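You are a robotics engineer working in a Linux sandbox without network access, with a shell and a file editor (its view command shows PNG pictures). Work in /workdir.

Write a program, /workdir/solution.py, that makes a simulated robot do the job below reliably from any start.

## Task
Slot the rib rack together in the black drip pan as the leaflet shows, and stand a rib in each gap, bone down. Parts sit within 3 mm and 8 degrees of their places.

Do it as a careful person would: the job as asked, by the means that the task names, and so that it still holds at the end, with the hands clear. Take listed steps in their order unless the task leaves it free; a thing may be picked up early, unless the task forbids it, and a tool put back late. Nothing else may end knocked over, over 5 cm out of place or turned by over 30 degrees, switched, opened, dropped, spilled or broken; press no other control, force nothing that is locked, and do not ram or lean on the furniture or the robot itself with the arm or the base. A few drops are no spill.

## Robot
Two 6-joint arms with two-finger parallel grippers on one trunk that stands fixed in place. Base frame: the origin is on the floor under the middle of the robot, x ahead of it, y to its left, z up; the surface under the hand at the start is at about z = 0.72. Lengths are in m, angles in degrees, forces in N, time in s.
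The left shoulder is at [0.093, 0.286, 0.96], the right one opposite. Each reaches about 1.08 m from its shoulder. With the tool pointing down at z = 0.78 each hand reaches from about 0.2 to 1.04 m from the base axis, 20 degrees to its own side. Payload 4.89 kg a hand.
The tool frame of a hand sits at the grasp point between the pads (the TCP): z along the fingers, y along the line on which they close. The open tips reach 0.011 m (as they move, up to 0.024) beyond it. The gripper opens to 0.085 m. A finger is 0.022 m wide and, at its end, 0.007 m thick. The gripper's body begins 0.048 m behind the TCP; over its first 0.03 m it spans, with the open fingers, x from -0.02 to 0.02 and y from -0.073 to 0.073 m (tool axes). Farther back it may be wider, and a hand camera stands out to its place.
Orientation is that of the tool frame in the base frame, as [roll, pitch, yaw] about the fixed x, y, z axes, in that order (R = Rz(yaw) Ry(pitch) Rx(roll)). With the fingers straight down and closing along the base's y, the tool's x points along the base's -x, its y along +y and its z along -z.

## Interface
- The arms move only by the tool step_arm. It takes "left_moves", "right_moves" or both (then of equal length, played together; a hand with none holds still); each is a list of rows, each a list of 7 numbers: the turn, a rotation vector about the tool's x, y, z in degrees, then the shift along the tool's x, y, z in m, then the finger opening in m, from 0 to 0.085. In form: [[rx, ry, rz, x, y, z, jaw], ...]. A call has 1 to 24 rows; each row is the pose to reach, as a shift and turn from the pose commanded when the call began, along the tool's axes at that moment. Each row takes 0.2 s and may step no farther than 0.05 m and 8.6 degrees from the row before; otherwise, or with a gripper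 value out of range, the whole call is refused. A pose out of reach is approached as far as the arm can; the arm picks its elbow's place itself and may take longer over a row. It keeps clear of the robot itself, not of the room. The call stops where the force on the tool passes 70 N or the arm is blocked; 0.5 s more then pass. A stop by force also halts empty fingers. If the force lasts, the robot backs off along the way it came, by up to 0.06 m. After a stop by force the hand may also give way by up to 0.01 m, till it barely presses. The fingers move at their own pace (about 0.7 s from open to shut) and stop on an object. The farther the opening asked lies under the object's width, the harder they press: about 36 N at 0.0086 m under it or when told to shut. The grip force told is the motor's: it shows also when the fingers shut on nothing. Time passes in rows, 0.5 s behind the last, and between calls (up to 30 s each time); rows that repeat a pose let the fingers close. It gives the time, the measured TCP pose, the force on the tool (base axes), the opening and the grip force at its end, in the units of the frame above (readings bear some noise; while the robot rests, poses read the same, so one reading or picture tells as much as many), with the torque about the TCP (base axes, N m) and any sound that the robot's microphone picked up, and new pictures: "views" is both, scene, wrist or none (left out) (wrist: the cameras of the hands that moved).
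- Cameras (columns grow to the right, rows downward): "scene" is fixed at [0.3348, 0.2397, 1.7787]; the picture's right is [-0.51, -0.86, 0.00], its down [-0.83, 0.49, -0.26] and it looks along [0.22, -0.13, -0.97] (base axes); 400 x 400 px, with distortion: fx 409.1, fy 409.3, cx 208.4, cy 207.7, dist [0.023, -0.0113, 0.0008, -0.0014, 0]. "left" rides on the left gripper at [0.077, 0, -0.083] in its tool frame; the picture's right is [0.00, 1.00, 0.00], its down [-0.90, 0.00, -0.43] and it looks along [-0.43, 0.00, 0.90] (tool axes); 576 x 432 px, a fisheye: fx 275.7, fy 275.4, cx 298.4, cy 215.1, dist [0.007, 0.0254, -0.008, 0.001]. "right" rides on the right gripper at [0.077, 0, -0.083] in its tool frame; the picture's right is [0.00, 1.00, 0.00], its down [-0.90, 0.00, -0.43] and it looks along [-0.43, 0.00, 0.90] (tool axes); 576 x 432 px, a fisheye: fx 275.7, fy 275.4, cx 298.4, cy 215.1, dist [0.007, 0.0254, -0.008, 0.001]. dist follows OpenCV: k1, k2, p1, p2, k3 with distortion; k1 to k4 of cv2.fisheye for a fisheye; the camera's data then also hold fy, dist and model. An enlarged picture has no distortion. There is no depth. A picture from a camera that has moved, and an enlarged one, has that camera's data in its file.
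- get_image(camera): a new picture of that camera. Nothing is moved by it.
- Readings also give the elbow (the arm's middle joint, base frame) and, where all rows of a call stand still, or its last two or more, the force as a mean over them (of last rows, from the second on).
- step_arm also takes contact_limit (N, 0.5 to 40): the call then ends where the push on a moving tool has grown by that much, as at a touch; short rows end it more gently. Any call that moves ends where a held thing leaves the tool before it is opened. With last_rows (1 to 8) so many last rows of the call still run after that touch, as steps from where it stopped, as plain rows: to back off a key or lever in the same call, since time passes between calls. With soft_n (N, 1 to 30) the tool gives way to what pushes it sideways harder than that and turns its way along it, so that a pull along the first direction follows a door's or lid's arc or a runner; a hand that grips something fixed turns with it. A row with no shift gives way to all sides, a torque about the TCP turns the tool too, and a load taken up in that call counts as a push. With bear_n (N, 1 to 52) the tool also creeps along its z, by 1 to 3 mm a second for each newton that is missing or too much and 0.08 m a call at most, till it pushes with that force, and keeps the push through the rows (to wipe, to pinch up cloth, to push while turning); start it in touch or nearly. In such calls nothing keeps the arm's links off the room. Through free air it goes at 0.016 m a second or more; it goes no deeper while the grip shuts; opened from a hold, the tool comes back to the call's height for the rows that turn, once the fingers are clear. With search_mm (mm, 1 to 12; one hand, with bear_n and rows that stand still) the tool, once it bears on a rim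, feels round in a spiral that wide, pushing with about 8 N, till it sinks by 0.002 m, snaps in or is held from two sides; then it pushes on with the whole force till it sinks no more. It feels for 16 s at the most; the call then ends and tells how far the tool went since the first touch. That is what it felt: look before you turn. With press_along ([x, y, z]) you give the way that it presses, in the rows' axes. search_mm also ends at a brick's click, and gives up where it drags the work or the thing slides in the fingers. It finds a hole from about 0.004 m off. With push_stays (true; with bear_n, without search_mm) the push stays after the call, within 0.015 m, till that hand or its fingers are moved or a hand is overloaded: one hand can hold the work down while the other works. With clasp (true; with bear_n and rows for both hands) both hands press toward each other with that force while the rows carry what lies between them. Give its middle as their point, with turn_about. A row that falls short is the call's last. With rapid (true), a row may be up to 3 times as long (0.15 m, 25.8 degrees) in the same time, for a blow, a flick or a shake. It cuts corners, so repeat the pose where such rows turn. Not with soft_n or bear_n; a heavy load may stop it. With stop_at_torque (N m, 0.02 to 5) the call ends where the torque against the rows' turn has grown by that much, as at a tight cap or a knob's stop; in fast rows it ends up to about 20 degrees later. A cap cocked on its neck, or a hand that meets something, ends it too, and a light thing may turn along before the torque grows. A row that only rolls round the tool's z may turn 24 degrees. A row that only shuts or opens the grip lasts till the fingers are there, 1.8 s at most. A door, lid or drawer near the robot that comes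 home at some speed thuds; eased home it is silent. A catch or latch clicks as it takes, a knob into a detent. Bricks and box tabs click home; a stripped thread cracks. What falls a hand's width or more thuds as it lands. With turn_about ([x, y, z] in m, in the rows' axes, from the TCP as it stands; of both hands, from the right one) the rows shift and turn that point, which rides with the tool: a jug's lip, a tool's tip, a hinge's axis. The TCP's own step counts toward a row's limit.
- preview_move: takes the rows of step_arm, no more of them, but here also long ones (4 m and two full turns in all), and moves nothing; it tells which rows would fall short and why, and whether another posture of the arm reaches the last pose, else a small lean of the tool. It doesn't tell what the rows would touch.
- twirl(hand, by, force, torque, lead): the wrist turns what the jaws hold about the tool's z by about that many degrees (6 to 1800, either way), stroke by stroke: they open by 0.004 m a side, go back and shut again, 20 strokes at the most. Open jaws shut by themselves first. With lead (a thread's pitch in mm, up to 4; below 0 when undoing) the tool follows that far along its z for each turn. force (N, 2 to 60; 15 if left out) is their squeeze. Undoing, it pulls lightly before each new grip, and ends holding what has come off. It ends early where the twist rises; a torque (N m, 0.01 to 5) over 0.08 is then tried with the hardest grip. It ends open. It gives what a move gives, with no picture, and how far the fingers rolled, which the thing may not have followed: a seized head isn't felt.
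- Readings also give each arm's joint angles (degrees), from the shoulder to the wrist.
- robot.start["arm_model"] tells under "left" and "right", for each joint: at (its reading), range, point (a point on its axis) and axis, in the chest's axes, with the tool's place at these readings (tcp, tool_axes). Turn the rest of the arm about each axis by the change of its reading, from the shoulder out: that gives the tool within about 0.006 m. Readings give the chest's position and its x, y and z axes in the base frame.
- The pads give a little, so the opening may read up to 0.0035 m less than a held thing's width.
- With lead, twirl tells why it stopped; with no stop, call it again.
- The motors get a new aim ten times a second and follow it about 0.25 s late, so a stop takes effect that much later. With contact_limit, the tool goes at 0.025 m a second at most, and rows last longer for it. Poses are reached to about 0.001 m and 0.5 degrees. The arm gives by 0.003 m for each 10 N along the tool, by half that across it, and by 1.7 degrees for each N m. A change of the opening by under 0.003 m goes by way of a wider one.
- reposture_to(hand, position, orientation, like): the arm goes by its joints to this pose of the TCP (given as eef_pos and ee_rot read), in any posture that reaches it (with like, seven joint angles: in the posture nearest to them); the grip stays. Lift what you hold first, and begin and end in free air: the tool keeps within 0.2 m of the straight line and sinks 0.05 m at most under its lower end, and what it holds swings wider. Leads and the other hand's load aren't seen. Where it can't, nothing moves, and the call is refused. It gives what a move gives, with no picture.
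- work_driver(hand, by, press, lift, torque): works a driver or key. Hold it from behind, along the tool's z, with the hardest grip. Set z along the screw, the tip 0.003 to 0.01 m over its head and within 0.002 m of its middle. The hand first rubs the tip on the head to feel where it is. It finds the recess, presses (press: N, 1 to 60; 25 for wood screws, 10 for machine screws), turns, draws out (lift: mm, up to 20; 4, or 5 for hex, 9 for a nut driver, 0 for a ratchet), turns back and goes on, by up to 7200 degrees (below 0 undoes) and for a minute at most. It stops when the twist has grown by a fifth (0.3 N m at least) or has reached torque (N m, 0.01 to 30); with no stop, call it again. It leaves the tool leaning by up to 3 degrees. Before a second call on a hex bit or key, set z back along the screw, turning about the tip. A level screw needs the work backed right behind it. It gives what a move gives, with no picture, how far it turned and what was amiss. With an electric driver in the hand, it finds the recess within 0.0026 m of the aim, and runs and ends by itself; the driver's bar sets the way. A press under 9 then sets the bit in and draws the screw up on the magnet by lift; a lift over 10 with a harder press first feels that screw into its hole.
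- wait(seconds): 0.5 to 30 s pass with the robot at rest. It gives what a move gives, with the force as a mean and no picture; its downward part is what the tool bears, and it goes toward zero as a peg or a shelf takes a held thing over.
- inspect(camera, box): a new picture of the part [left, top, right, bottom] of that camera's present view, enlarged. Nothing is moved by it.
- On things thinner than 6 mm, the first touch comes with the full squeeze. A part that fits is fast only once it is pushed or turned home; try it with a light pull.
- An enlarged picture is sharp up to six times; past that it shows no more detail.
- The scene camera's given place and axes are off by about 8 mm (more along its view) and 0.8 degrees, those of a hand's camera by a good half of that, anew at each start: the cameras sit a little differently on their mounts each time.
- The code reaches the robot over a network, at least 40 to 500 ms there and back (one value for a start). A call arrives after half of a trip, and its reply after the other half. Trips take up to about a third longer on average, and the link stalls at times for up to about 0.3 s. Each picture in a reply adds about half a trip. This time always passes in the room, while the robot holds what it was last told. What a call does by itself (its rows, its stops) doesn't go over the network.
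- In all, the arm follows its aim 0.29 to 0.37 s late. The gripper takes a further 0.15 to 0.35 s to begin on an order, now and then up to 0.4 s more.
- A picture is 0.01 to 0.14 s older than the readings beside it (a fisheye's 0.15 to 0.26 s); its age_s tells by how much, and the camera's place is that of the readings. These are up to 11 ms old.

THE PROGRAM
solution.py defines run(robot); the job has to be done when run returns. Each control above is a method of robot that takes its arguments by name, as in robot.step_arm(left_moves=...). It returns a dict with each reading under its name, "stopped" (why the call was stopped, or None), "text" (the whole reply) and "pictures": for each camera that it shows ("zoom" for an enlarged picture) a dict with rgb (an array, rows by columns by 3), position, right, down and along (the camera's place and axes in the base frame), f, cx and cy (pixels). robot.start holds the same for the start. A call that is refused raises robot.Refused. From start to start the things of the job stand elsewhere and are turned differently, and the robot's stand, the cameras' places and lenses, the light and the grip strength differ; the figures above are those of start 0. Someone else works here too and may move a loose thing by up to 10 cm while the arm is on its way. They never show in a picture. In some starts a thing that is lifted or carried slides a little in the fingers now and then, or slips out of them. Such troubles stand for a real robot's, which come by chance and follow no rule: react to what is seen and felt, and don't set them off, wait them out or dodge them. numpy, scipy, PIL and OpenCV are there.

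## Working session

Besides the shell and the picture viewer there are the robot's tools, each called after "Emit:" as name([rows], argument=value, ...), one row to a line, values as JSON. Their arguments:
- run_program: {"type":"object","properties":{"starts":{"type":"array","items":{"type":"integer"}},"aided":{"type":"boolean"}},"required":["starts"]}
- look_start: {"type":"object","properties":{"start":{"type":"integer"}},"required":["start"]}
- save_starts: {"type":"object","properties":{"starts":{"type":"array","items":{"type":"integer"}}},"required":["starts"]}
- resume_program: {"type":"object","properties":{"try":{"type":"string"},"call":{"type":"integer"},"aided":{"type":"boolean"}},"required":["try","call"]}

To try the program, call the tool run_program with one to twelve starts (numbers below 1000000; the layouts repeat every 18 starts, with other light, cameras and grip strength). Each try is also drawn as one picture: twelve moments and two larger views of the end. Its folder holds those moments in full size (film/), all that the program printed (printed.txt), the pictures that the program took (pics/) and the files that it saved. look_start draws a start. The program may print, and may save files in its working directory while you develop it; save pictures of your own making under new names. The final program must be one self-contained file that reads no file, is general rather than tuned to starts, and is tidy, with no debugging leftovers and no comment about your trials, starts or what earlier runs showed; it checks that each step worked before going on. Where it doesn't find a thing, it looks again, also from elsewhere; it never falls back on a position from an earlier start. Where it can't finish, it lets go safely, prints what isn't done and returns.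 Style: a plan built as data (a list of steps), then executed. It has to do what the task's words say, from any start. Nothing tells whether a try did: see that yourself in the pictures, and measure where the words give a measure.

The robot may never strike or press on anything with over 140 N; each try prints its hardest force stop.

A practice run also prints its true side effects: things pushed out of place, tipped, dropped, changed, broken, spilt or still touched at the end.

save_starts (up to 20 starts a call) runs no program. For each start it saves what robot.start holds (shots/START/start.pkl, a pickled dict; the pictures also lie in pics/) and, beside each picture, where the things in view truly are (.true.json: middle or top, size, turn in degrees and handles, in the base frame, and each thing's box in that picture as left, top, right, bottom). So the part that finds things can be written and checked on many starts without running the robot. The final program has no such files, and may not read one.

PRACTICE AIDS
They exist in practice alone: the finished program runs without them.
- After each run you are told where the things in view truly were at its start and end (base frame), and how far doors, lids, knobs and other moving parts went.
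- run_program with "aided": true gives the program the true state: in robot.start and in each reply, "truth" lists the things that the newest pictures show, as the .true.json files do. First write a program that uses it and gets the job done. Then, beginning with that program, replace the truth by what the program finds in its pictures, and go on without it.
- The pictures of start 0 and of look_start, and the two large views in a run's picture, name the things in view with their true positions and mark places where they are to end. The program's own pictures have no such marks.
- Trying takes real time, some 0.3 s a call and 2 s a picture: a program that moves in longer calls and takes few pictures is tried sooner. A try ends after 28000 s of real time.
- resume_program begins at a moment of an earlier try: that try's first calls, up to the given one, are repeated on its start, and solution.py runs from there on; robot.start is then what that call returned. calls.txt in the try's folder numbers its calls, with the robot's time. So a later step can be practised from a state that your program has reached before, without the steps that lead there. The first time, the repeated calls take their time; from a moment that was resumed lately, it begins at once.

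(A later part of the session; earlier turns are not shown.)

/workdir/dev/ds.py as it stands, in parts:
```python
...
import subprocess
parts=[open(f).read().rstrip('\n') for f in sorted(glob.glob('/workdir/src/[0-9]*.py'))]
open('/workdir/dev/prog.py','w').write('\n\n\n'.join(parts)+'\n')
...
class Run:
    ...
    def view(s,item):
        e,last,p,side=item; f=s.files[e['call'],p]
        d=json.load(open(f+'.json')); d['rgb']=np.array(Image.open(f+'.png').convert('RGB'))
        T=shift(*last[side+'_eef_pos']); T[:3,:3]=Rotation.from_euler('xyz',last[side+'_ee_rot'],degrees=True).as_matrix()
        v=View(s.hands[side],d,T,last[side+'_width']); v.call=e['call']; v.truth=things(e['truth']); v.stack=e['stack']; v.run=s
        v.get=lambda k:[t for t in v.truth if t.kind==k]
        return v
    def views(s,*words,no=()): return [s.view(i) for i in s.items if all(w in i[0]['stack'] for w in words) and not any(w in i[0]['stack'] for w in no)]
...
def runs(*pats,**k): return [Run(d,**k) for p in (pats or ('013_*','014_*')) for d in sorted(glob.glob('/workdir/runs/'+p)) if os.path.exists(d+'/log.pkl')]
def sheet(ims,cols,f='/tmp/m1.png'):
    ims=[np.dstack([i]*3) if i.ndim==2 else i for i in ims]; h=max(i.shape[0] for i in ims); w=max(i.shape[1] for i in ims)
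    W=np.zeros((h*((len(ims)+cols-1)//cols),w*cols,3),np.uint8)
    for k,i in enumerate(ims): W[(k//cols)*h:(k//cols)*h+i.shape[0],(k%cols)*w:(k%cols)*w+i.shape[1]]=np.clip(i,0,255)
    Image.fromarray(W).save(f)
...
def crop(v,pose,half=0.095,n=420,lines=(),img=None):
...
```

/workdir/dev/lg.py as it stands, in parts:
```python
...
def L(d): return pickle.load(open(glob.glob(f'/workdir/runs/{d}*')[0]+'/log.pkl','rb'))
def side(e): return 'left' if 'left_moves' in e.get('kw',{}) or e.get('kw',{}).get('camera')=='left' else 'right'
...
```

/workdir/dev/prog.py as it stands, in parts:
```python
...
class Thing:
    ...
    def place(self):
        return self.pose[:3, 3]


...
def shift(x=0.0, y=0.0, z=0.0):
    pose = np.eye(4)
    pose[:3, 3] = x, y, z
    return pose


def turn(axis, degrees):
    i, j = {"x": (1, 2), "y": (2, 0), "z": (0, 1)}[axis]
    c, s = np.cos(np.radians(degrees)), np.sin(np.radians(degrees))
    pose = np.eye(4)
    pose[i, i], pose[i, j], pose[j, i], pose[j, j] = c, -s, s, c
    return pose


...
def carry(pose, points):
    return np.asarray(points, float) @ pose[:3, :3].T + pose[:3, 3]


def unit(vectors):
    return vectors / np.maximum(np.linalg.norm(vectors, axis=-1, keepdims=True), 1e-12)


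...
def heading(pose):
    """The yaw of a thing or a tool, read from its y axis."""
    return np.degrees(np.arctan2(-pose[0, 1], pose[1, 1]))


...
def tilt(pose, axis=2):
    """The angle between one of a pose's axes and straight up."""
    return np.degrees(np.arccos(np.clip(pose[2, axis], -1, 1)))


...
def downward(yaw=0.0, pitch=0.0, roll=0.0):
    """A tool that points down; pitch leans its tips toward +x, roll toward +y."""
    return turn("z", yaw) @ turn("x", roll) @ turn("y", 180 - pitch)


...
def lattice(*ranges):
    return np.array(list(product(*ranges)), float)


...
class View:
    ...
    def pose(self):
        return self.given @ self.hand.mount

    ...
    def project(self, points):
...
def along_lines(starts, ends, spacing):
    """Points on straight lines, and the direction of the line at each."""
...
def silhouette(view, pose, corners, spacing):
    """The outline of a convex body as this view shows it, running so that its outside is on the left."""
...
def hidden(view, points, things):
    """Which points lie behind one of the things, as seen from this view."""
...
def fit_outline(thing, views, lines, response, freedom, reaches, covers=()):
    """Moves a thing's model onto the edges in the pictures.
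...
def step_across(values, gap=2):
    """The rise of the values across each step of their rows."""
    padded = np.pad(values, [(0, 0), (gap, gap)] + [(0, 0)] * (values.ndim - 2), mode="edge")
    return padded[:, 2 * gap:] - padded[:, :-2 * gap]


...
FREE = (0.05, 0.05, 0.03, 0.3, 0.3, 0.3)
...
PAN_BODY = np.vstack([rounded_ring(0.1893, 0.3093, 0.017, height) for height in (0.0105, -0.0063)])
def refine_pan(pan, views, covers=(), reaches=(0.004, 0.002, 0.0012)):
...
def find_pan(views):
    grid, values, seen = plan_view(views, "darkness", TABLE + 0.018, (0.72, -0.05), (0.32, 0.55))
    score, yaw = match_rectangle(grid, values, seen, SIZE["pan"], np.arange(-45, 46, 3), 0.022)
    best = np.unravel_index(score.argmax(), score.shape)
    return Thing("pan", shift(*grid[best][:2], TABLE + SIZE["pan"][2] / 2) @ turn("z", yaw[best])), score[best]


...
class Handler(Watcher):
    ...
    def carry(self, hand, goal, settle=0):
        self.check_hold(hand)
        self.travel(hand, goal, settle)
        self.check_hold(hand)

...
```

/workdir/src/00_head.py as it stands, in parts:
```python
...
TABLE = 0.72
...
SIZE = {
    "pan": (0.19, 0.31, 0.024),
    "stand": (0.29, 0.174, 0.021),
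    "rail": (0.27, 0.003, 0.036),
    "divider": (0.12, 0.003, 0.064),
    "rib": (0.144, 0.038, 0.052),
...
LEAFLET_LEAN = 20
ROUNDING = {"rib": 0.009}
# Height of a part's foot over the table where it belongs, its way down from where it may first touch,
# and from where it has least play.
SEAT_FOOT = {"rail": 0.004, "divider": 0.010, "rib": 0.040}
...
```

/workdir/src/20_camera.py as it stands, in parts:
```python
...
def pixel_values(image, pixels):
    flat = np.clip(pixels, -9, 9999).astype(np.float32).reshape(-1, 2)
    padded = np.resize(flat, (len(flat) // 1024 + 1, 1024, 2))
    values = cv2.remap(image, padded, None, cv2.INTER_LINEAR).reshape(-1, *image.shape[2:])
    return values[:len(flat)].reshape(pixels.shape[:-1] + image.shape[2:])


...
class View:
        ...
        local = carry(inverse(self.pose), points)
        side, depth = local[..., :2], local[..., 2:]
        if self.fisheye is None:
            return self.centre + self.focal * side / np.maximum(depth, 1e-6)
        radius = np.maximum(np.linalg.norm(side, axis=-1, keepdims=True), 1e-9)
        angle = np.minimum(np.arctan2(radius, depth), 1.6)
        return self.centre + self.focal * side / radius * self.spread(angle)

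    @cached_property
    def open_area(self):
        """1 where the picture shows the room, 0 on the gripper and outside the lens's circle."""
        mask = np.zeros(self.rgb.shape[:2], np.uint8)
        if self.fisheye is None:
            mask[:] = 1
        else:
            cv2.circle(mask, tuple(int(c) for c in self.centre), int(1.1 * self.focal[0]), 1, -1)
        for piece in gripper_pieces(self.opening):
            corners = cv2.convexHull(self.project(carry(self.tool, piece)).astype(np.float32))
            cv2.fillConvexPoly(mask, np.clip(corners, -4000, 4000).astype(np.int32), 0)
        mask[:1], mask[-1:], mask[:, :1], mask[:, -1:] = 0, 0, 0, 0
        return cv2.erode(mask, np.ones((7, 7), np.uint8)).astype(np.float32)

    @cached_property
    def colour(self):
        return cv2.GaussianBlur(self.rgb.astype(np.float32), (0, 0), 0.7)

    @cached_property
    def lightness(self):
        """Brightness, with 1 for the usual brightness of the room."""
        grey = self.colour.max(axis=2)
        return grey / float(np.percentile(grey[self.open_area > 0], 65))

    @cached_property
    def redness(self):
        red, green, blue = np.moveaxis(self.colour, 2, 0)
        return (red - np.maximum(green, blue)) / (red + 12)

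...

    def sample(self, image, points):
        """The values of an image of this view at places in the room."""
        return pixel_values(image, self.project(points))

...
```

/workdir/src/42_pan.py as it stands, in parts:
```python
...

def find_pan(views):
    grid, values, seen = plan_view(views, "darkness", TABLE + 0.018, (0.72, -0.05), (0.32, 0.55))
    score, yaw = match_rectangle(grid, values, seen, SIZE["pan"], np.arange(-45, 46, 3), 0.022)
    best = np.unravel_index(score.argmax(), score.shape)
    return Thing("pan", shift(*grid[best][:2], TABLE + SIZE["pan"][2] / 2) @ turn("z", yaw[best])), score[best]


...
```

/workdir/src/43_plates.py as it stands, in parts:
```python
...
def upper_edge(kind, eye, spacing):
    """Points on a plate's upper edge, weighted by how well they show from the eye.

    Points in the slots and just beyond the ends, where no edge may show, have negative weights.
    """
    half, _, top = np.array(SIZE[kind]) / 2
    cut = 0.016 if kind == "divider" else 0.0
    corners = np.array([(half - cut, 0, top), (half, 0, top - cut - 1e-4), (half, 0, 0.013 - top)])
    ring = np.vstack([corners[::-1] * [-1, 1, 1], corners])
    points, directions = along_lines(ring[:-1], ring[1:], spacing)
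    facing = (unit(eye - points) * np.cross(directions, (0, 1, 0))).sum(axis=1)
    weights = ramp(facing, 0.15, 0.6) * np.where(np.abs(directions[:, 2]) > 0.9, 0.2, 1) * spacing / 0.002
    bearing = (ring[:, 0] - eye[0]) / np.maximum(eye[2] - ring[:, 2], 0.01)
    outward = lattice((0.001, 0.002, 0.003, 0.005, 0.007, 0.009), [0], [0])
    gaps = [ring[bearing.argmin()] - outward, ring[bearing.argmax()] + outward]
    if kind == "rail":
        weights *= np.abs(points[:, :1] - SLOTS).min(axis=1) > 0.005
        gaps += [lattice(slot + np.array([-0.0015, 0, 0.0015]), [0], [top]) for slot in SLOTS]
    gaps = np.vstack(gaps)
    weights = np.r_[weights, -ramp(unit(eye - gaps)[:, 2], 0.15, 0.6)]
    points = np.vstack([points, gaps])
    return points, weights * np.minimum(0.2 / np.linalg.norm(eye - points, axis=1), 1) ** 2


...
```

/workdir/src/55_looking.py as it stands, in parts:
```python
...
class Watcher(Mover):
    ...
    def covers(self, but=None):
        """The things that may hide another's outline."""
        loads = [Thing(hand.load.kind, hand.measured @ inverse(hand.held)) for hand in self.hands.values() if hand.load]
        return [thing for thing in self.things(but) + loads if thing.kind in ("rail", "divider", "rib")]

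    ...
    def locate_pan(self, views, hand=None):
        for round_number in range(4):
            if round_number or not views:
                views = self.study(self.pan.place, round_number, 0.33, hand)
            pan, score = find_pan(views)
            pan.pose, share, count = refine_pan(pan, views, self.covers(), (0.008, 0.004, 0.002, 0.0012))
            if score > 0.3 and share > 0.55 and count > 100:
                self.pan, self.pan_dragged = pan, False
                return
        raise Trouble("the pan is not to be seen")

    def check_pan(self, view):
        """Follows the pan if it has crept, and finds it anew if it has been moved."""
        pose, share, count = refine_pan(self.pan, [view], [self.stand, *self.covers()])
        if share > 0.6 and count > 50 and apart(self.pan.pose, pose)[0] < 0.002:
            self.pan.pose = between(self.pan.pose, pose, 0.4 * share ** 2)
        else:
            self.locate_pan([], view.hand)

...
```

```bash
cd /workdir; for r in "140 146" "197 203" "238 244"; do python3 dev/lg.py 018_start76 $r divider | grep -v "pic [lr] look [a-z_]* $" | cut -c1-200; done; cd dev; cat > t.py <<'EOF'
from ds import *
r=runs('018_start78')[0]
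vs=r.views('locate_pan')[:3]+r.views('lower')[:1]
pan=vs[0].get('pan')[0]; print(pan.place)
p,score=find_pan(vs[:3]); print(p.place,score,heading(p.pose)); pose,share,count=refine_pan(p,vs[:3],(),(0.008,0.004,0.002,0.0012)); print(pose[:3,3],share,count)
print(refine_pan(pan,vs[:3],(),(0.008,0.004,0.002,0.0012))[1:])
ims=[]
for v in vs:
    im=v.rgb.copy(); P,_=silhouette(v,pose,PAN_BODY,0.005)
    for p in v.project(carry(pose,P)): cv2.circle(im,(int(p[0]),int(p[1])),1,(255,0,0),-1)
    ims.append(im)
ims[3]=vs[0].darkness*255
sheet(ims,2)
EOF
python3 t.py
```

```text
  !! 74 143.3 ['_slipping', 'bear_down', 'work_in'] [] stopped in row 2 (right hand): it sank and bears again, or is held from two sides; the com
140 258.0 r _slipping close_on [0.6395, 0.2611, 0.8238] [-179.9, 15.1, 176.4] w 0.0204 F [0.3, 0.7, 0.3]  (0.76, -0.003, 0.762, 0.0, 0) (0.76, 0.052, 0.762, 0.0, 0) (0.643, 0.297, 0.76, -3.0, 0) (0.79
141 260.2 r _slipping close_on [0.6392, 0.2611, 0.7901] [-179.9, 15.0, 176.4] w 0.0204 F [0.0, 0.2, 0.4]  
142 261.8 r _slipping set_jaw [0.6392, 0.2614, 0.7902] [180.0, 15.1, 176.4] w 0.0028 F [0.3, 0.7, -0.1]  (0.641, 0.261, 0.76, -3.0, 0)
143 263.2 r _slipping close_on [0.6392, 0.2609, 0.8084] [-179.8, 15.0, 176.4] w 0.0028 F [0.3, -0.4, -1.9]  (0.641, 0.261, 0.778, -4.0, 0)
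144 264.6 r _slipping go [0.6395, 0.2608, 0.8973] [-179.9, 15.0, 176.4] w 0.0 F [0.1, 1.0, 0.7]  (0.642, 0.264, 0.76, -3.0, 5)
144 265 take raised Dropped()
145 266.4 r _slipping go [0.6842, 0.1783, 0.8995] [179.8, -0.1, 179.9] w 0.0847 F [-0.1, -1.4, 0.6]  
  !! 74 143.3 ['_slipping', 'bear_down', 'work_in'] [] stopped in row 2 (right hand): it sank and bears again, or is held from two sides; the com
197 346.8 r _slipping close_on [0.6404, 0.2966, 0.8239] [180.0, 15.0, 176.8] w 0.0195 F [-0.8, 0.4, -0.3]  (0.76, -0.057, 0.762, 0.0, 0) (0.76, -0.003, 0.762, 0.0, 0) (0.642, 0.264, 0.76, -3.0, 5) (0.
198 349.0 r _slipping close_on [0.64, 0.2961, 0.7897] [180.0, 15.0, 176.7] w 0.0195 F [0.8, 0.3, 0.0]  
199 350.6 r _slipping set_jaw [0.64, 0.2962, 0.7897] [180.0, 15.0, 176.7] w 0.0029 F [0.2, 0.4, 0.1]  (0.643, 0.296, 0.76, -3.0, 0)
200 352.0 r _slipping close_on [0.6406, 0.2968, 0.8098] [180.0, 15.0, 176.7] w 0.0029 F [0.3, 0.2, -0.6]  (0.644, 0.297, 0.78, -3.0, 0)
201 353.6 r _slipping go [0.6417, 0.2961, 0.8975] [179.9, 15.0, 176.4] w 0.0001 F [-0.3, -0.3, -0.1]  (0.645, 0.296, 0.76, -3.0, 0)
201 354 take raised Dropped()
202 355.8 r _slipping go [0.6835, 0.1781, 0.8998] [-180.0, -0.2, 179.9] w 0.0852 F [-0.8, -1.0, 0.5]  
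  !! 74 143.3 ['_slipping', 'bear_down', 'work_in'] [] stopped in row 2 (right hand): it sank and bears again, or is held from two sides; the com
238 407.4 r _slipping close_on [0.6412, 0.2669, 0.8244] [180.0, 14.9, 177.1] w 0.0202 F [-0.3, 0.0, 0.4]  (0.76, -0.057, 0.762, 0.0, 0) (0.645, 0.296, 0.76, -3.0, 0) (0.76, -0.003, 0.762, 0.0, 0) (0.6
239 409.5 r _slipping close_on [0.6408, 0.2671, 0.7906] [180.0, 14.9, 177.1] w 0.0202 F [-0.1, 1.3, -0.1]  
240 411.1 r _slipping set_jaw [0.641, 0.2664, 0.7903] [-179.8, 15.0, 176.5] w 0.0033 F [0.0, -2.8, 0.8]  (0.646, 0.303, 0.76, -4.0, 6) (0.642, 0.266, 0.76, -4.0, 1)
241 412.3 r _slipping close_on [0.6408, 0.2672, 0.8097] [179.9, 14.9, 176.7] w 0.0029 F [-0.6, -0.6, -1.3]  (0.642, 0.267, 0.779, -3.0, 0)
242 413.7 r _slipping go [0.6405, 0.2665, 0.897] [179.9, 14.9, 176.6] w 0.0 F [-0.1, 0.6, -0.6]  (0.639, 0.255, 0.773, -5.0, 17)
242 414 take raised Dropped()
243 415.5 r _slipping go [0.6833, 0.1803, 0.9004] [179.8, 0.0, -179.9] w 0.0852 F [0.6, 0.0, -0.2]  (0.64, 0.232, 0.742, -4.0, 90)
[ 0.76 -0.01  0.73]
[0.76 0.01 0.73] 0.72422826 -0.0
[0.76 0.01 0.73] 0.5776566757493188 424
(np.float64(0.8340080971659919), 618)
```

View /tmp/m1.png

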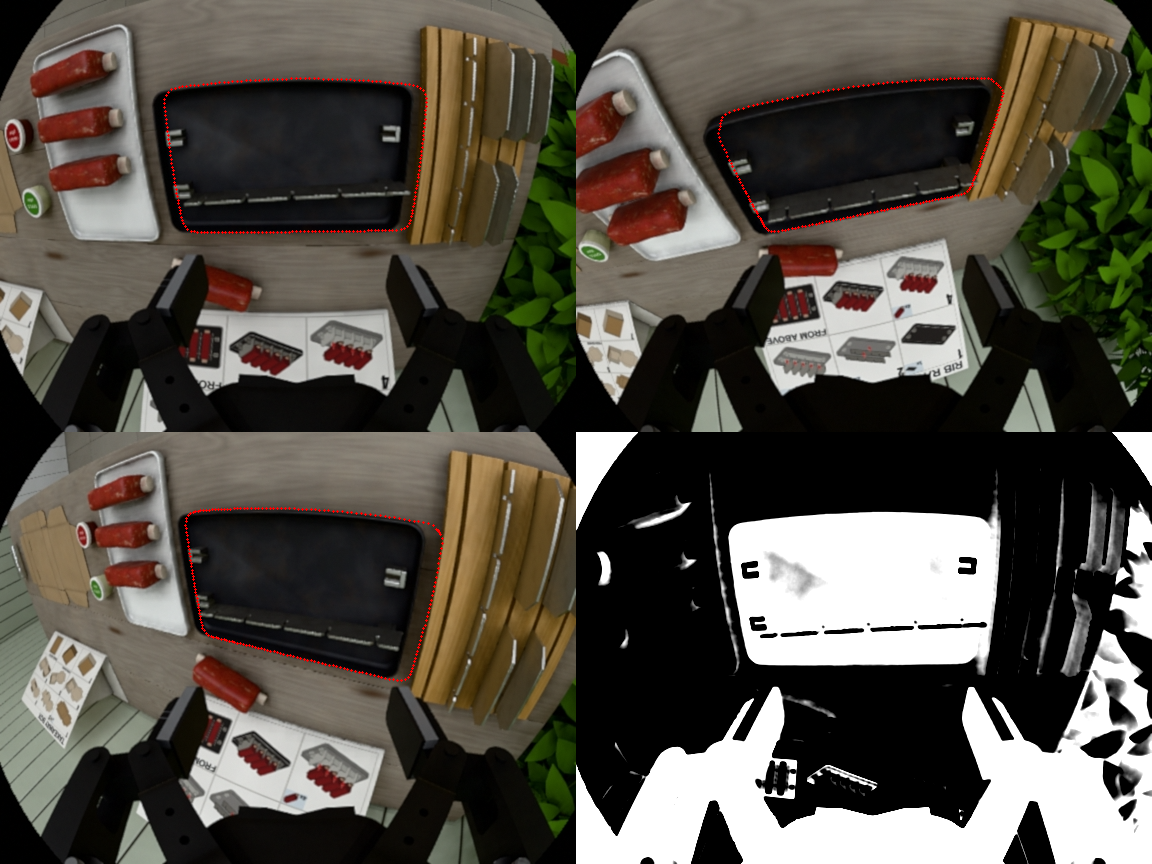

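```bash
cd /workdir/dev; cat > t.py <<'EOF'
from lg import *
import os
for d in sorted(glob.glob('/workdir/runs/01[468]_*')):
    log=[e for e in L(os.path.basename(d)) if 'note' not in e and 'clock' in e]; out=[]
    for i,e in enumerate(log[:-3]):
        if 'set_jaw' in e['stack'] and 'close_on' in e['stack']:
            s=side(e); w=[x[s+'_width'] for x in log[i:i+5]]
            lost=[k for k in range(1,len(w)) if w[k]<w[0]*0.4]
            if w[0]<0.01: out.append(f"{s[0]}{log[i+1][s+'_grasp_force']:.0f}"+(f'*{lost[0]}' if lost else ''))
    print(os.path.basename(d),*out)
EOF
python3 t.py; python3 lg.py 018_start80 169 173 divider | cut -c1-180 | tail -5
```

```text
014_start36
014_start41
014_start43
014_start45
014_start48
014_start50
014_start53
016_start54 l40 l40 r39 r39 l39 l39 l40
018_start73 l28 l28 r27 r27 r28 r27 r27
018_start74 l34 l34 r34 r34 r34 l34 l34
018_start75 l38 r38 r38 r38 r38*4 r39*4
018_start76 r27 r27 r26 r26 r26*2 r27 r26*2 r27*2 r27
018_start78 l19
018_start79 l35 l35 l34 l34 l35 l34 l34
018_start80 l18*1 l21 l21 r20 r21*2 l0 l20*4
018_start81 r24*4 r24*4 r23*3
018_start82 l34 l33 l34 l33 l33 l34 l33
018_start83 r36 r36 r35 r36 r35 r35 r35
018_start85 r38 r37 r38 r37 r37 r37 r37
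018_start87 l36 l37 l36 l36 l36 l36*4 l36*4
171 306.7 r _slipping go [0.7677, 0.2717, 0.8965] [-179.8, 38.0, -179.3] w 0.0 F [0.0, -0.2, 0.2]  (0.785, 0.292, 0.765, 0.0, 38) (0.786, 0.311, 0.76, 0.0, 6)
171 307 take raised Dropped()
  !! 172 307.7 ['_slipping', 'go', 'park'] ['stopped in row 2 (right hand): the held thing left the tool; the commanded pose is now the measured one'] stopped in row 2 (right hand)
172 307.7 r _slipping go [0.7661, 0.2662, 0.8989] [-179.9, 37.9, -179.5] w 0.0 F [-0.3, -0.6, 0.7] STOP 
173 308.6 r _slipping go [0.7659, 0.2679, 0.9264] [-179.8, 37.8, -179.3] w 0.0 F [0.6, 0.5, 1.7]  
```

```bash
cd /workdir/dev; cat > cases.py <<'EOF'
from ds import *
PL=[('018_start75',196,'divider',(0.737,0.101,0.743)),('018_start76',243,'divider',(0.64,0.232,0.742)),('018_start80',172,'divider',(0.785,0.292,0.765)),('018_start80',237,'divider',(0.628,0.002,0.737)),
('018_start81',46,'rail',(0.734,-0.018,0.744)),('018_start81',71,'rail',(0.724,-0.21,0.751)),('018_start87',167,'divider',(0.697,0.043,0.791)),('018_start87',192,'divider',(0.699,-0.034,0.761))]
_R={}
def R(n):
    if n not in _R: _R[n]=runs(n)[0]
    return _R[n]
def after(n,c,k=6):
    r=R(n); return [r.view(i) for i in [i for i in r.items if i[0]['call']>c][:k]]
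EOF
cat > t.py <<'EOF'
from cases import *
ims=[]
for n,c,k,p in PL:
    V=after(n,c)
    for v in (V[0],V[1],V[2]): ims.append(crop(v,shift(*p),0.15 if k=='rail' else 0.1,260))
sheet(ims,6)
EOF
python3 t.py
```

```text
(no output)
```

View /tmp/m1.png

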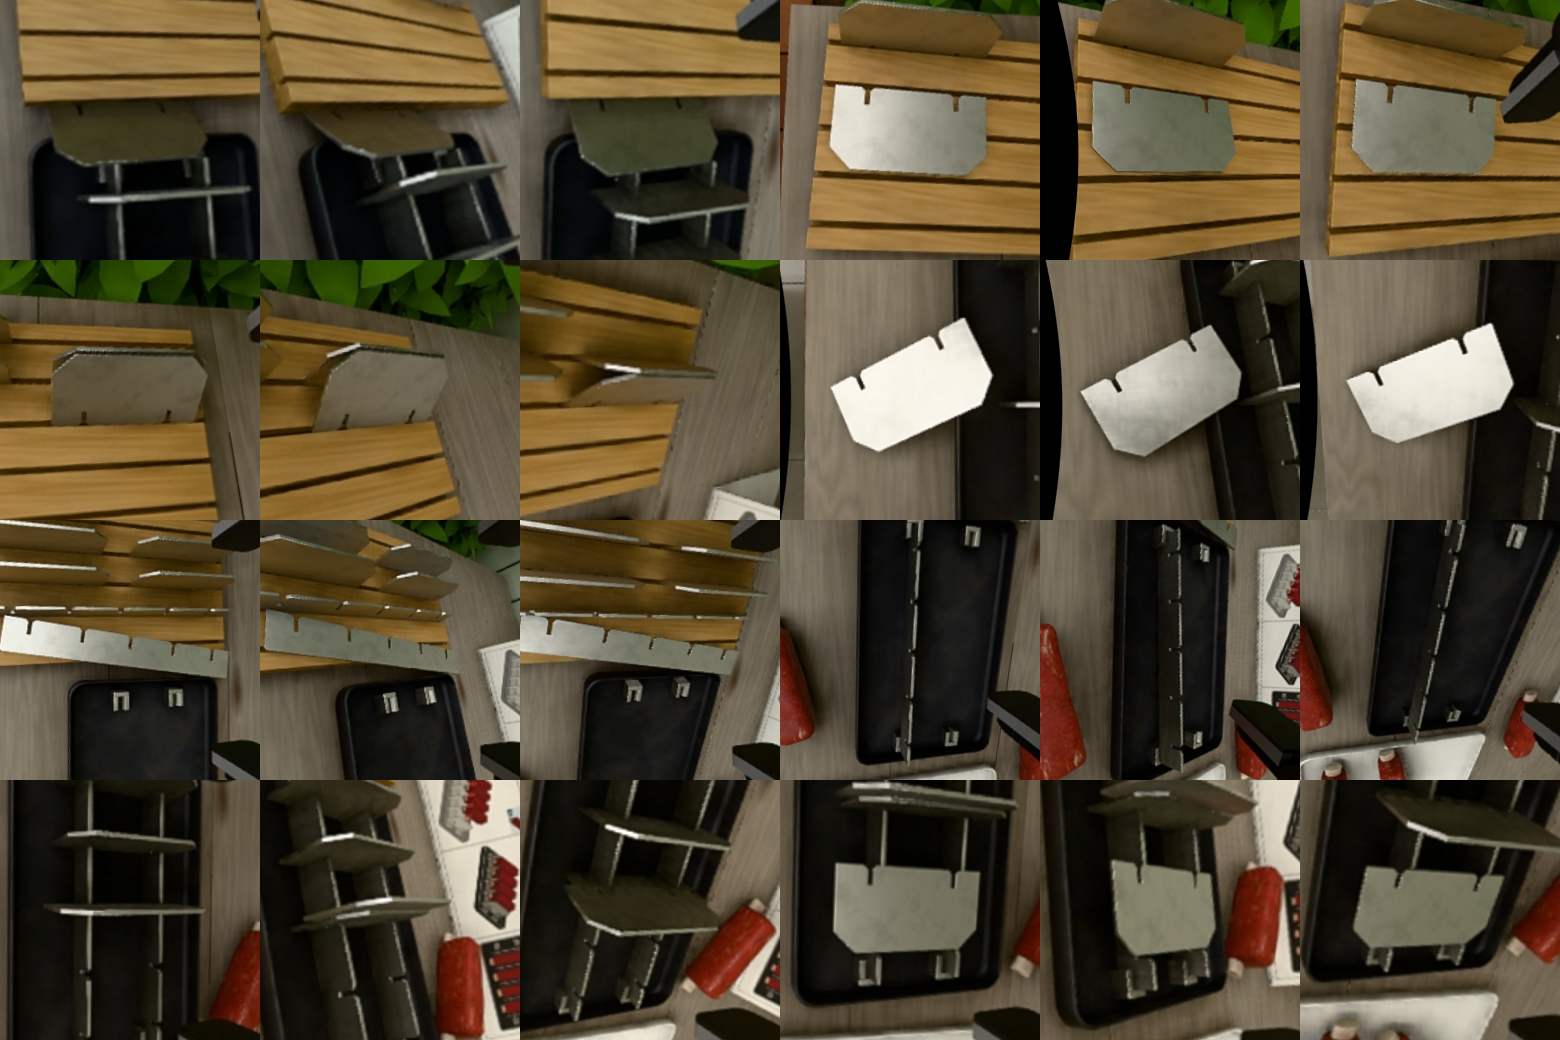

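```bash
cd /workdir; python3 - <<'EOF'
def sub(f,a,b):
    s=open('src/'+f).read(); assert s.count(a)==1,(f,a,s.count(a)); open('src/'+f,'w').write(s.replace(a,b))
sub('42_pan.py','''def find_pan(views):
''','''def fit_pan(rough, views, covers):
    """The best fit near a rough place, which the shade beside a neighbour may have drawn aside."""
    starts = [Thing("pan", rough.pose @ shift(x, y)) for x, y in lattice((0, -0.012, 0.012), (0, -0.012, 0.012))]
    fits = [refine_pan(start, views, covers, (0.01, 0.005, 0.002, 0.0012)) for start in starts]
    return max(fits, key=lambda fit: fit[1])


def find_pan(views):
''')
sub('55_looking.py','''            pan.pose, share, count = refine_pan(pan, views, self.covers(), (0.008, 0.004, 0.002, 0.0012))
            if score > 0.3 and share > 0.55 and count > 100:''','''            pan.pose, share, count = fit_pan(pan, views, self.covers())
            if score > 0.3 and share > 0.68 - 0.03 * round_number and count > 100:''')
EOF
cd dev; cat > t.py <<'EOF'
from ds import *
for r in runs('016_*','017_*','018_*'):
    vs=[v for v in r.views('survey',no=('locate_plates',)) if v.call>0][:12]; T=[t for v in vs for t in v.get('pan')][0]
    t0=time.time(); p,sc=find_pan(vs); pose,s,c=fit_pan(p,vs,[]); out=f"{r.name} {1000*(pose[:2,3]-T.place[:2])} {s:.2f} {time.time()-t0:.0f}s |"
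    W=r.views('locate_pan')
    for k in range(0,len(W)-2,3):
        V=W[k:k+3]; T=V[0].get('pan')
        if not T: continue
        p,sc=find_pan(V); pose,s,c=fit_pan(p,V,V[0].get('rail')+V[0].get('divider')+V[0].get('rib')); out+=f" {1000*(pose[:2,3]-T[0].place[:2])} {s:.2f}"
    sh=[refine_pan(v.get('pan')[0],[v],v.get('rail')+v.get('divider')+v.get('rib')+v.get('stand'))[1] for v in r.views('lower',no=('locate_pan',)) if v.get('pan')]
    print(out,'| single',np.array(sh).min() if sh else '',np.median(sh) if sh else '')
EOF
python3 t.py 2>&1 | cut -c1-200
```

```text
016_start54 [-0.08  0.1 ] 0.89 1s | [-0.59  0.19] 0.81 | single 0.7525773195876289 0.9642857142857143
017_start59 [-0.44  0.01] 0.85 2s | [-0.75  0.68] 0.90 | single 0.8716577540106952 0.9743571011104617
017_start66 [-0.   -0.42] 0.87 1s | | single  
017_start71 [-0.04 -0.35] 0.87 1s | [ 0.16 -0.23] 0.70 | single 0.6610878661087866 0.9623881431767338
018_start73 [ 0.27 -1.35] 0.89 1s | [ 0.22 -1.25] 0.88 [ 0.14 -1.14] 0.93 [ 0.58 -1.76] 0.92 | single 0.75 0.8607072542783583
018_start74 [-0.58 -0.2 ] 0.88 2s | [-1.02  0.12] 0.83 | single 0.8333333333333334 1.0
018_start75 [ 0.33 -0.73] 0.90 1s | [-0.16 -0.26] 0.85 [ 0.19 -0.77] 0.98 | single 0.9770992366412213 0.996969696969697
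018_start76 [ 0.16 -0.85] 0.88 1s | [ 0.3  -0.78] 0.97 | single 0.9174311926605505 0.9631922369081478
018_start78 [ 0.19 -0.25] 0.91 2s | [-0.15  0.12] 0.85 | single 0.9565217391304348 0.9565217391304348
018_start79 [0.71 0.44] 0.87 1s | [0.22 0.32] 0.90 | single 0.7285714285714285 0.9739189533599524
018_start80 [ 0.65 -0.17] 0.91 1s | [0.8  0.17] 0.96 [ 0.67 -0.63] 0.96 | single 0.9436619718309859 1.0
018_start81 [-0.55 -0.67] 0.91 1s | | single  
018_start82 [-0.16 -0.66] 0.76 1s | | single 0.7266666666666667 0.8305084745762712
018_start83 [-0.32 -0.35] 0.89 2s | [-0.31  0.04] 0.96 | single 0.8319327731092437 1.0
018_start85 [0.44 0.05] 0.83 1s | | single 0.7630331753554502 0.9292035398230089
018_start87 [ 0.88 -0.49] 0.87 1s | | single 0.9512195121951219 0.971830985915493
```

```bash
cd /workdir; python3 - <<'EOF'
def sub(f,a,b):
    s=open('src/'+f).read(); assert s.count(a)==1,(f,a,s.count(a)); open('src/'+f,'w').write(s.replace(a,b))
sub('55_looking.py','if share > 0.6 and count > 50 and apart','if share > 0.68 and count > 50 and apart')
sub('20_camera.py','''    def sample(self, image, points):''','''    @cached_property
    def shade(self):
        """Colour on a scale on which an edge shows as well in the shade as in the light."""
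        return np.log(self.colour + 25)

    @cached_property
    def slopes(self):
        """The products of the picture's slopes to the right and downward."""
        right, down = (cv2.Sobel(self.shade, -1, k, 1 - k, scale=0.125) for k in (1, 0))
        products = np.dstack([(right * right).sum(2), (right * down).sum(2), (down * down).sum(2)])
        return cv2.GaussianBlur(products, (0, 0), 0.8)

    def edges(self, points, directions):
        """How clearly the picture shows an edge through each point along its direction, and if the point is in view."""
        pixels = self.project(points)
        x, y = np.moveaxis(unit(self.project(points + 0.001 * directions) - pixels), -1, 0)
        xx, xy, yy = np.moveaxis(pixel_values(self.slopes, pixels), -1, 0)
        along = xx * x * x + 2 * xy * x * y + yy * y * y
        return np.tanh(np.sqrt(np.maximum(xx + yy - 6 * along, 0)) / 0.07), pixel_values(self.open_area, pixels)

    def sample(self, image, points):''')
EOF
cat > src/45_fallen.py <<'EOF'
# ---------------------------------------------------------------- plates that have fallen

def plate_corners(kind):
    half, _, top = np.array(SIZE[kind]) / 2
    cut = CHAMFER[kind]
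    one_end = np.array([(half, 0, -top), (half, 0, top - cut - 1e-4), (half - cut, 0, top)])
    return np.vstack([one_end, one_end[::-1] * [-1, 1, 1]])


def edge_share(points, directions, views, shown=None):
    """For each row of points, how much of it lies on edges in the pictures."""
    total = count = 0.0
    for number, view in enumerate(views):
        strength, weight = view.edges(points, directions)
        weight = weight if shown is None else weight * shown[number]
        total, count = total + (strength * weight).sum(axis=-1), count + weight.sum(axis=-1)
    return total / np.maximum(count, 0.4 * len(views) * points.shape[-2])


def straight_edges(view, centre, half):
    """The long straight edges of a picture, each as two points on a level plane."""
    cell = 0.0008
    xs, ys = (c + np.arange(-half, half, cell) for c in centre[:2])
    grid = np.stack([*np.meshgrid(xs, ys), np.full((len(ys), len(xs)), TABLE + 0.03)], axis=-1)
    ends = [np.zeros((0, 2, 2))]
    for channel in np.moveaxis(view.sample(view.shade, grid), 2, 0)[::2]:
        found = cv2.createLineSegmentDetector(scale=0.6).detect(np.uint8(np.clip(105 * channel - 337, 0, 255)))[0]
        ends += [] if found is None else [found.reshape(-1, 2, 2)]
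    ends = grid[0, 0] + cell * np.pad(np.vstack(ends), [(0, 0), (0, 0), (0, 1)])
    long = np.linalg.norm(ends[:, 1] - ends[:, 0], axis=1) > 0.035
    return ends[long & (view.sample(view.open_area, ends.mean(axis=1)) > 0.5)]


def level_lines(views, centre, half):
    """The nearly level lines in the room on which edges of several pictures agree, the clearest first."""
    found = [np.zeros((0, 2, 3))]
    for (a, ours), (b, theirs) in combinations([(view, straight_edges(view, centre, half)) for view in views], 2):
        normals = unit(np.cross(theirs[:, 0] - b.eye, theirs[:, 1] - b.eye))
        rays = ours - a.eye
        with np.errstate(all="ignore"):
            lines = a.eye + rays * ((normals @ (b.eye - a.eye))[:, None, None]
                                    / np.einsum("nk,mek->nme", normals, rays))[..., None]
            span = lines[..., 1, :] - lines[..., 0, :]
            likely = ((np.abs(lines[..., 2] - TABLE - 0.055) < 0.06).all(axis=-1) & (np.abs(unit(span)[..., 2]) < 0.3)
                      & (np.linalg.norm(lines.mean(axis=2) - theirs.mean(axis=1)[:, None], axis=-1) < 0.07))
        found.append(lines[likely])
    lines = np.vstack(found)
    spans = lines[:, 1:] - lines[:, :1]
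    scores = edge_share(lines[:, :1] + np.linspace(0, 1, 10)[:, None] * spans, unit(spans), views)
    scores += np.minimum(np.linalg.norm(spans[:, 0], axis=1), 0.08)
    kept = np.zeros((0, 2, 3))
    for line in lines[np.argsort(-scores)[:min((scores > 0.5).sum(), 4000)]]:
        aside = np.linalg.norm(np.cross(line - kept[:, :1], unit(kept[:, 1:] - kept[:, :1])), axis=-1).max(axis=1)
        if not ((aside < 0.004) & (np.linalg.norm((line - kept).mean(axis=1), axis=1) < 0.03)).any():
            kept = np.vstack([kept, line[None]])
    return kept[:120]


def outline_scores(kind, poses, views, covers=(), spacing=0.008):
    """For each pose of a plate, how well its outline lies on edges while no edge crosses its face."""
    ring, size = plate_corners(kind), np.array(SIZE[kind])
    face = lattice(np.linspace(-0.42, 0.42, 6), [0], np.linspace(-0.2, 0.2, 5) + 0.05 * np.sign(CHAMFER[kind] - 0.01)) * size
    long_sides = along_lines(ring[[2, 5]], ring[[3, 0]], 2 * spacing)
    ends = along_lines(ring[[0, 1, 3, 4]], ring[[1, 2, 4, 5]], spacing)
    total = 0.0
    for weight, (points, directions) in ((0.5, long_sides), (0.5, ends), (-0.5, (face, np.tile((1.0, 0, 0), (len(face), 1))))):
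        turned = poses[:, :3, :3].transpose(0, 2, 1)
        world = points @ turned + poses[:, None, :3, 3]
        shown = [~hidden(view, world.reshape(-1, 3), covers).reshape(world.shape[:2]) for view in views]
        total = total + weight * edge_share(world, directions @ turned, views, shown)
    return total


def refine_fallen(plate, views, covers=(), reaches=(0.004, 0.0025, 0.0015)):
    body = np.vstack([plate_corners(plate.kind) + (0, side, 0) for side in (-0.0012, 0.0012)])

    def response(view, rows, scale):
        return np.linalg.norm(step_across(pixel_values(view.shade, rows)), axis=-1) / 0.3

    return fit_outline(plate, views, lambda view, pose: silhouette(view, pose, body, 0.003), response, FREE,
                       reaches, covers)


def find_fallen(kind, views, centre, half, known):
    """The poses in which a plate may lie, whichever way, apart from the known things; with a score, the best first."""
    length, _, height = SIZE[kind]
    guesses = []
    for (start, end), edge in product(level_lines(views, centre, half), (1, -1)):
        way, play = unit(end - start), max(length - np.linalg.norm(end - start), 0) / 2 + 0.006
        line = shift(*(start + end) / 2) @ turn("z", np.degrees(np.arctan2(way[1], way[0]))) @ turn(
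            "y", -np.degrees(np.arcsin(way[2])))
        poses = np.array([line @ turn("x", roll) @ shift(z=-edge * height / 2) for roll in range(-110, 111, 4)])
        poses = poses[poses[:, 2, 3] - np.abs(poses[:, 2, 2]) * height / 2 > TABLE - 0.004]
        if not len(poses):
            continue
        for pose in poses[np.argsort(-outline_scores(kind, poses, views, spacing=0.012))[:2]]:
            slid = np.array([pose @ shift(along) for along in np.arange(-play, play, 0.002)])
            scores = outline_scores(kind, slid, views, spacing=0.012)
            guesses.append((scores.max(), slid[scores.argmax()]))
    found = []
    for _, pose in sorted(guesses, key=lambda guess: -guess[0]):
        if len(found) < 25 and not any(same_place(pose, other) for other in [thing.pose for thing in known] + [f[2] for f in found]):
            fitted = refine_fallen(Thing(kind, pose), views, known)[0]
            found.append((outline_scores(kind, fitted[None], views, known, 0.004)[0], fitted, pose))
    return sorted([(s, p) for s, p, _ in found if not any(same_place(p, thing.pose) for thing in known)], key=lambda f: -f[0])


def same_place(a, b):
    return np.linalg.norm(a[:3, 3] - b[:3, 3]) < 0.005 and a[:3, 2] @ b[:3, 2] > 0.98
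EOF
python3 - <<'EOF'
def sub(f,a,b):
    s=open('/workdir/src/'+f).read(); assert s.count(a)==1,(f,a,s.count(a)); open('/workdir/src/'+f,'w').write(s.replace(a,b))
sub('00_head.py','ROUNDING = {"rib": 0.009}\n','ROUNDING = {"rib": 0.009}\nCHAMFER = {"rail": 0.0, "divider": 0.016}\n')
sub('43_plates.py','    cut = 0.016 if kind == "divider" else 0.0\n','    cut = CHAMFER[kind]\n')
EOF
cd dev; cat > t.py <<'EOF'
from cases import *
ims=[]
for n,c,k,p in PL:
    V=after(n,c); p=np.array(p); T=[t for v in V for t in v.truth]; known=[]
    for t in T:
        if t.kind in('rail','divider','stand') and t.tilt<8 and np.linalg.norm(t.place-p)>0.012 and not any(np.linalg.norm(t.place-o.place)<0.01 for o in known): known.append(t)
    t0=time.time(); F=find_fallen(k,V,p+(0.02,-0.03,0),0.2,known)
    print(n,c,f'{time.time()-t0:.0f}s',*[f"| {s:.2f} {np.round(1000*(q[:3,3]-p)).astype(int)} t{tilt(q):.0f}" for s,q in F[:3]])
    ring=plate_corners(k); P=along_lines(ring,np.roll(ring,-1,0),0.004)[0]
    for v in V[:3]: ims.append(crop(v,shift(*p),0.15 if k=='rail' else 0.1,260,[(carry(F[0][1],P),(255,0,0))]))
sheet(ims,6)
EOF
python3 t.py
```

```text
018_start75 196 4s | 0.67 [ 0 -1  0] t51 | 0.53 [  17 -131   47] t83 | 0.50 [ 25 -77  47] t102
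018_start76 243 5s | 0.91 [ 1 -1  2] t88 | 0.65 [ 1 -1  2] t92 | 0.64 [  58 -196    5] t90
018_start80 172 7s | 0.61 [ -92 -212  -34] t92 | 0.59 [ -91 -207  -37] t87 | 0.59 [ -92 -213  -39] t98
018_start80 237 5s | 0.93 [ 1 -1  1] t84 | 0.92 [ 1 -1  1] t84 | 0.62 [  70 -105    6] t88
018_start81 46 8s | 0.78 [-1 -1  1] t95 | 0.78 [-1 -1  1] t95 | 0.78 [-1 -1  1] t94
018_start81 71 7s | 0.77 [  9 191  -6] t84 | 0.77 [  9 191  -6] t84 | 0.75 [  9 191  -6] t96
018_start87 167 5s | 0.63 [-47 -93 -48] t89 | 0.63 [-53 -90 -40] t89 | 0.62 [-47 -92 -48] t88
018_start87 192 5s | 0.64 [-48 172 -21] t91 | 0.61 [-49 -17 -22] t80 | 0.56 [-49 -15 -15] t93
```

```bash
cd /workdir; ls; wc -l src/*.py; ls dev runs
```

```text
dev
pics
runs
shots
solution.py
src
start0
tab.py
   57 src/00_head.py
   95 src/10_geometry.py
  128 src/20_camera.py
  145 src/30_arm.py
   70 src/40_calibration.py
  144 src/41_fitting.py
   49 src/42_pan.py
   88 src/43_plates.py
   76 src/44_ribs.py
  109 src/45_fallen.py
  104 src/50_moves.py
  117 src/55_looking.py
   73 src/57_grips.py
  151 src/60_handling.py
  185 src/65_job.py
   37 src/70_plan.py
 1628 total
dev:
a1.py
a2.py
base.py
build.py
cases.py
collect.py
drops.py
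ds.py
e1.py
e2.py
e3.py
e4.py
e5.py
e6.py
ev.py
fake.py
lg.py
mont.py
off.py
offline.py
prog.py
reach.py
shrub.py
slip.py
spy.py
stub.py
t.py
t2.py

runs:
002_start1
003_start0
004_start0
005_start9
006_start9
007_start12
008_start0
009_start0
010_start1
010_start12
010_start2
010_start3
010_start4
010_start9
011_start18
011_start19
011_start20
011_start23
011_start24
011_start25
011_start26
011_start28
011_start29
011_start31
011_start32
011_start33
013_start38
014_start36
014_start41
014_start43
014_start45
014_start48
014_start50
014_start53
015_start43
016_start54
017_start59
017_start66
017_start71
018_start73
018_start74
018_start75
018_start76
018_start78
018_start79
018_start80
018_start81
018_start82
018_start83
018_start85
018_start87
```

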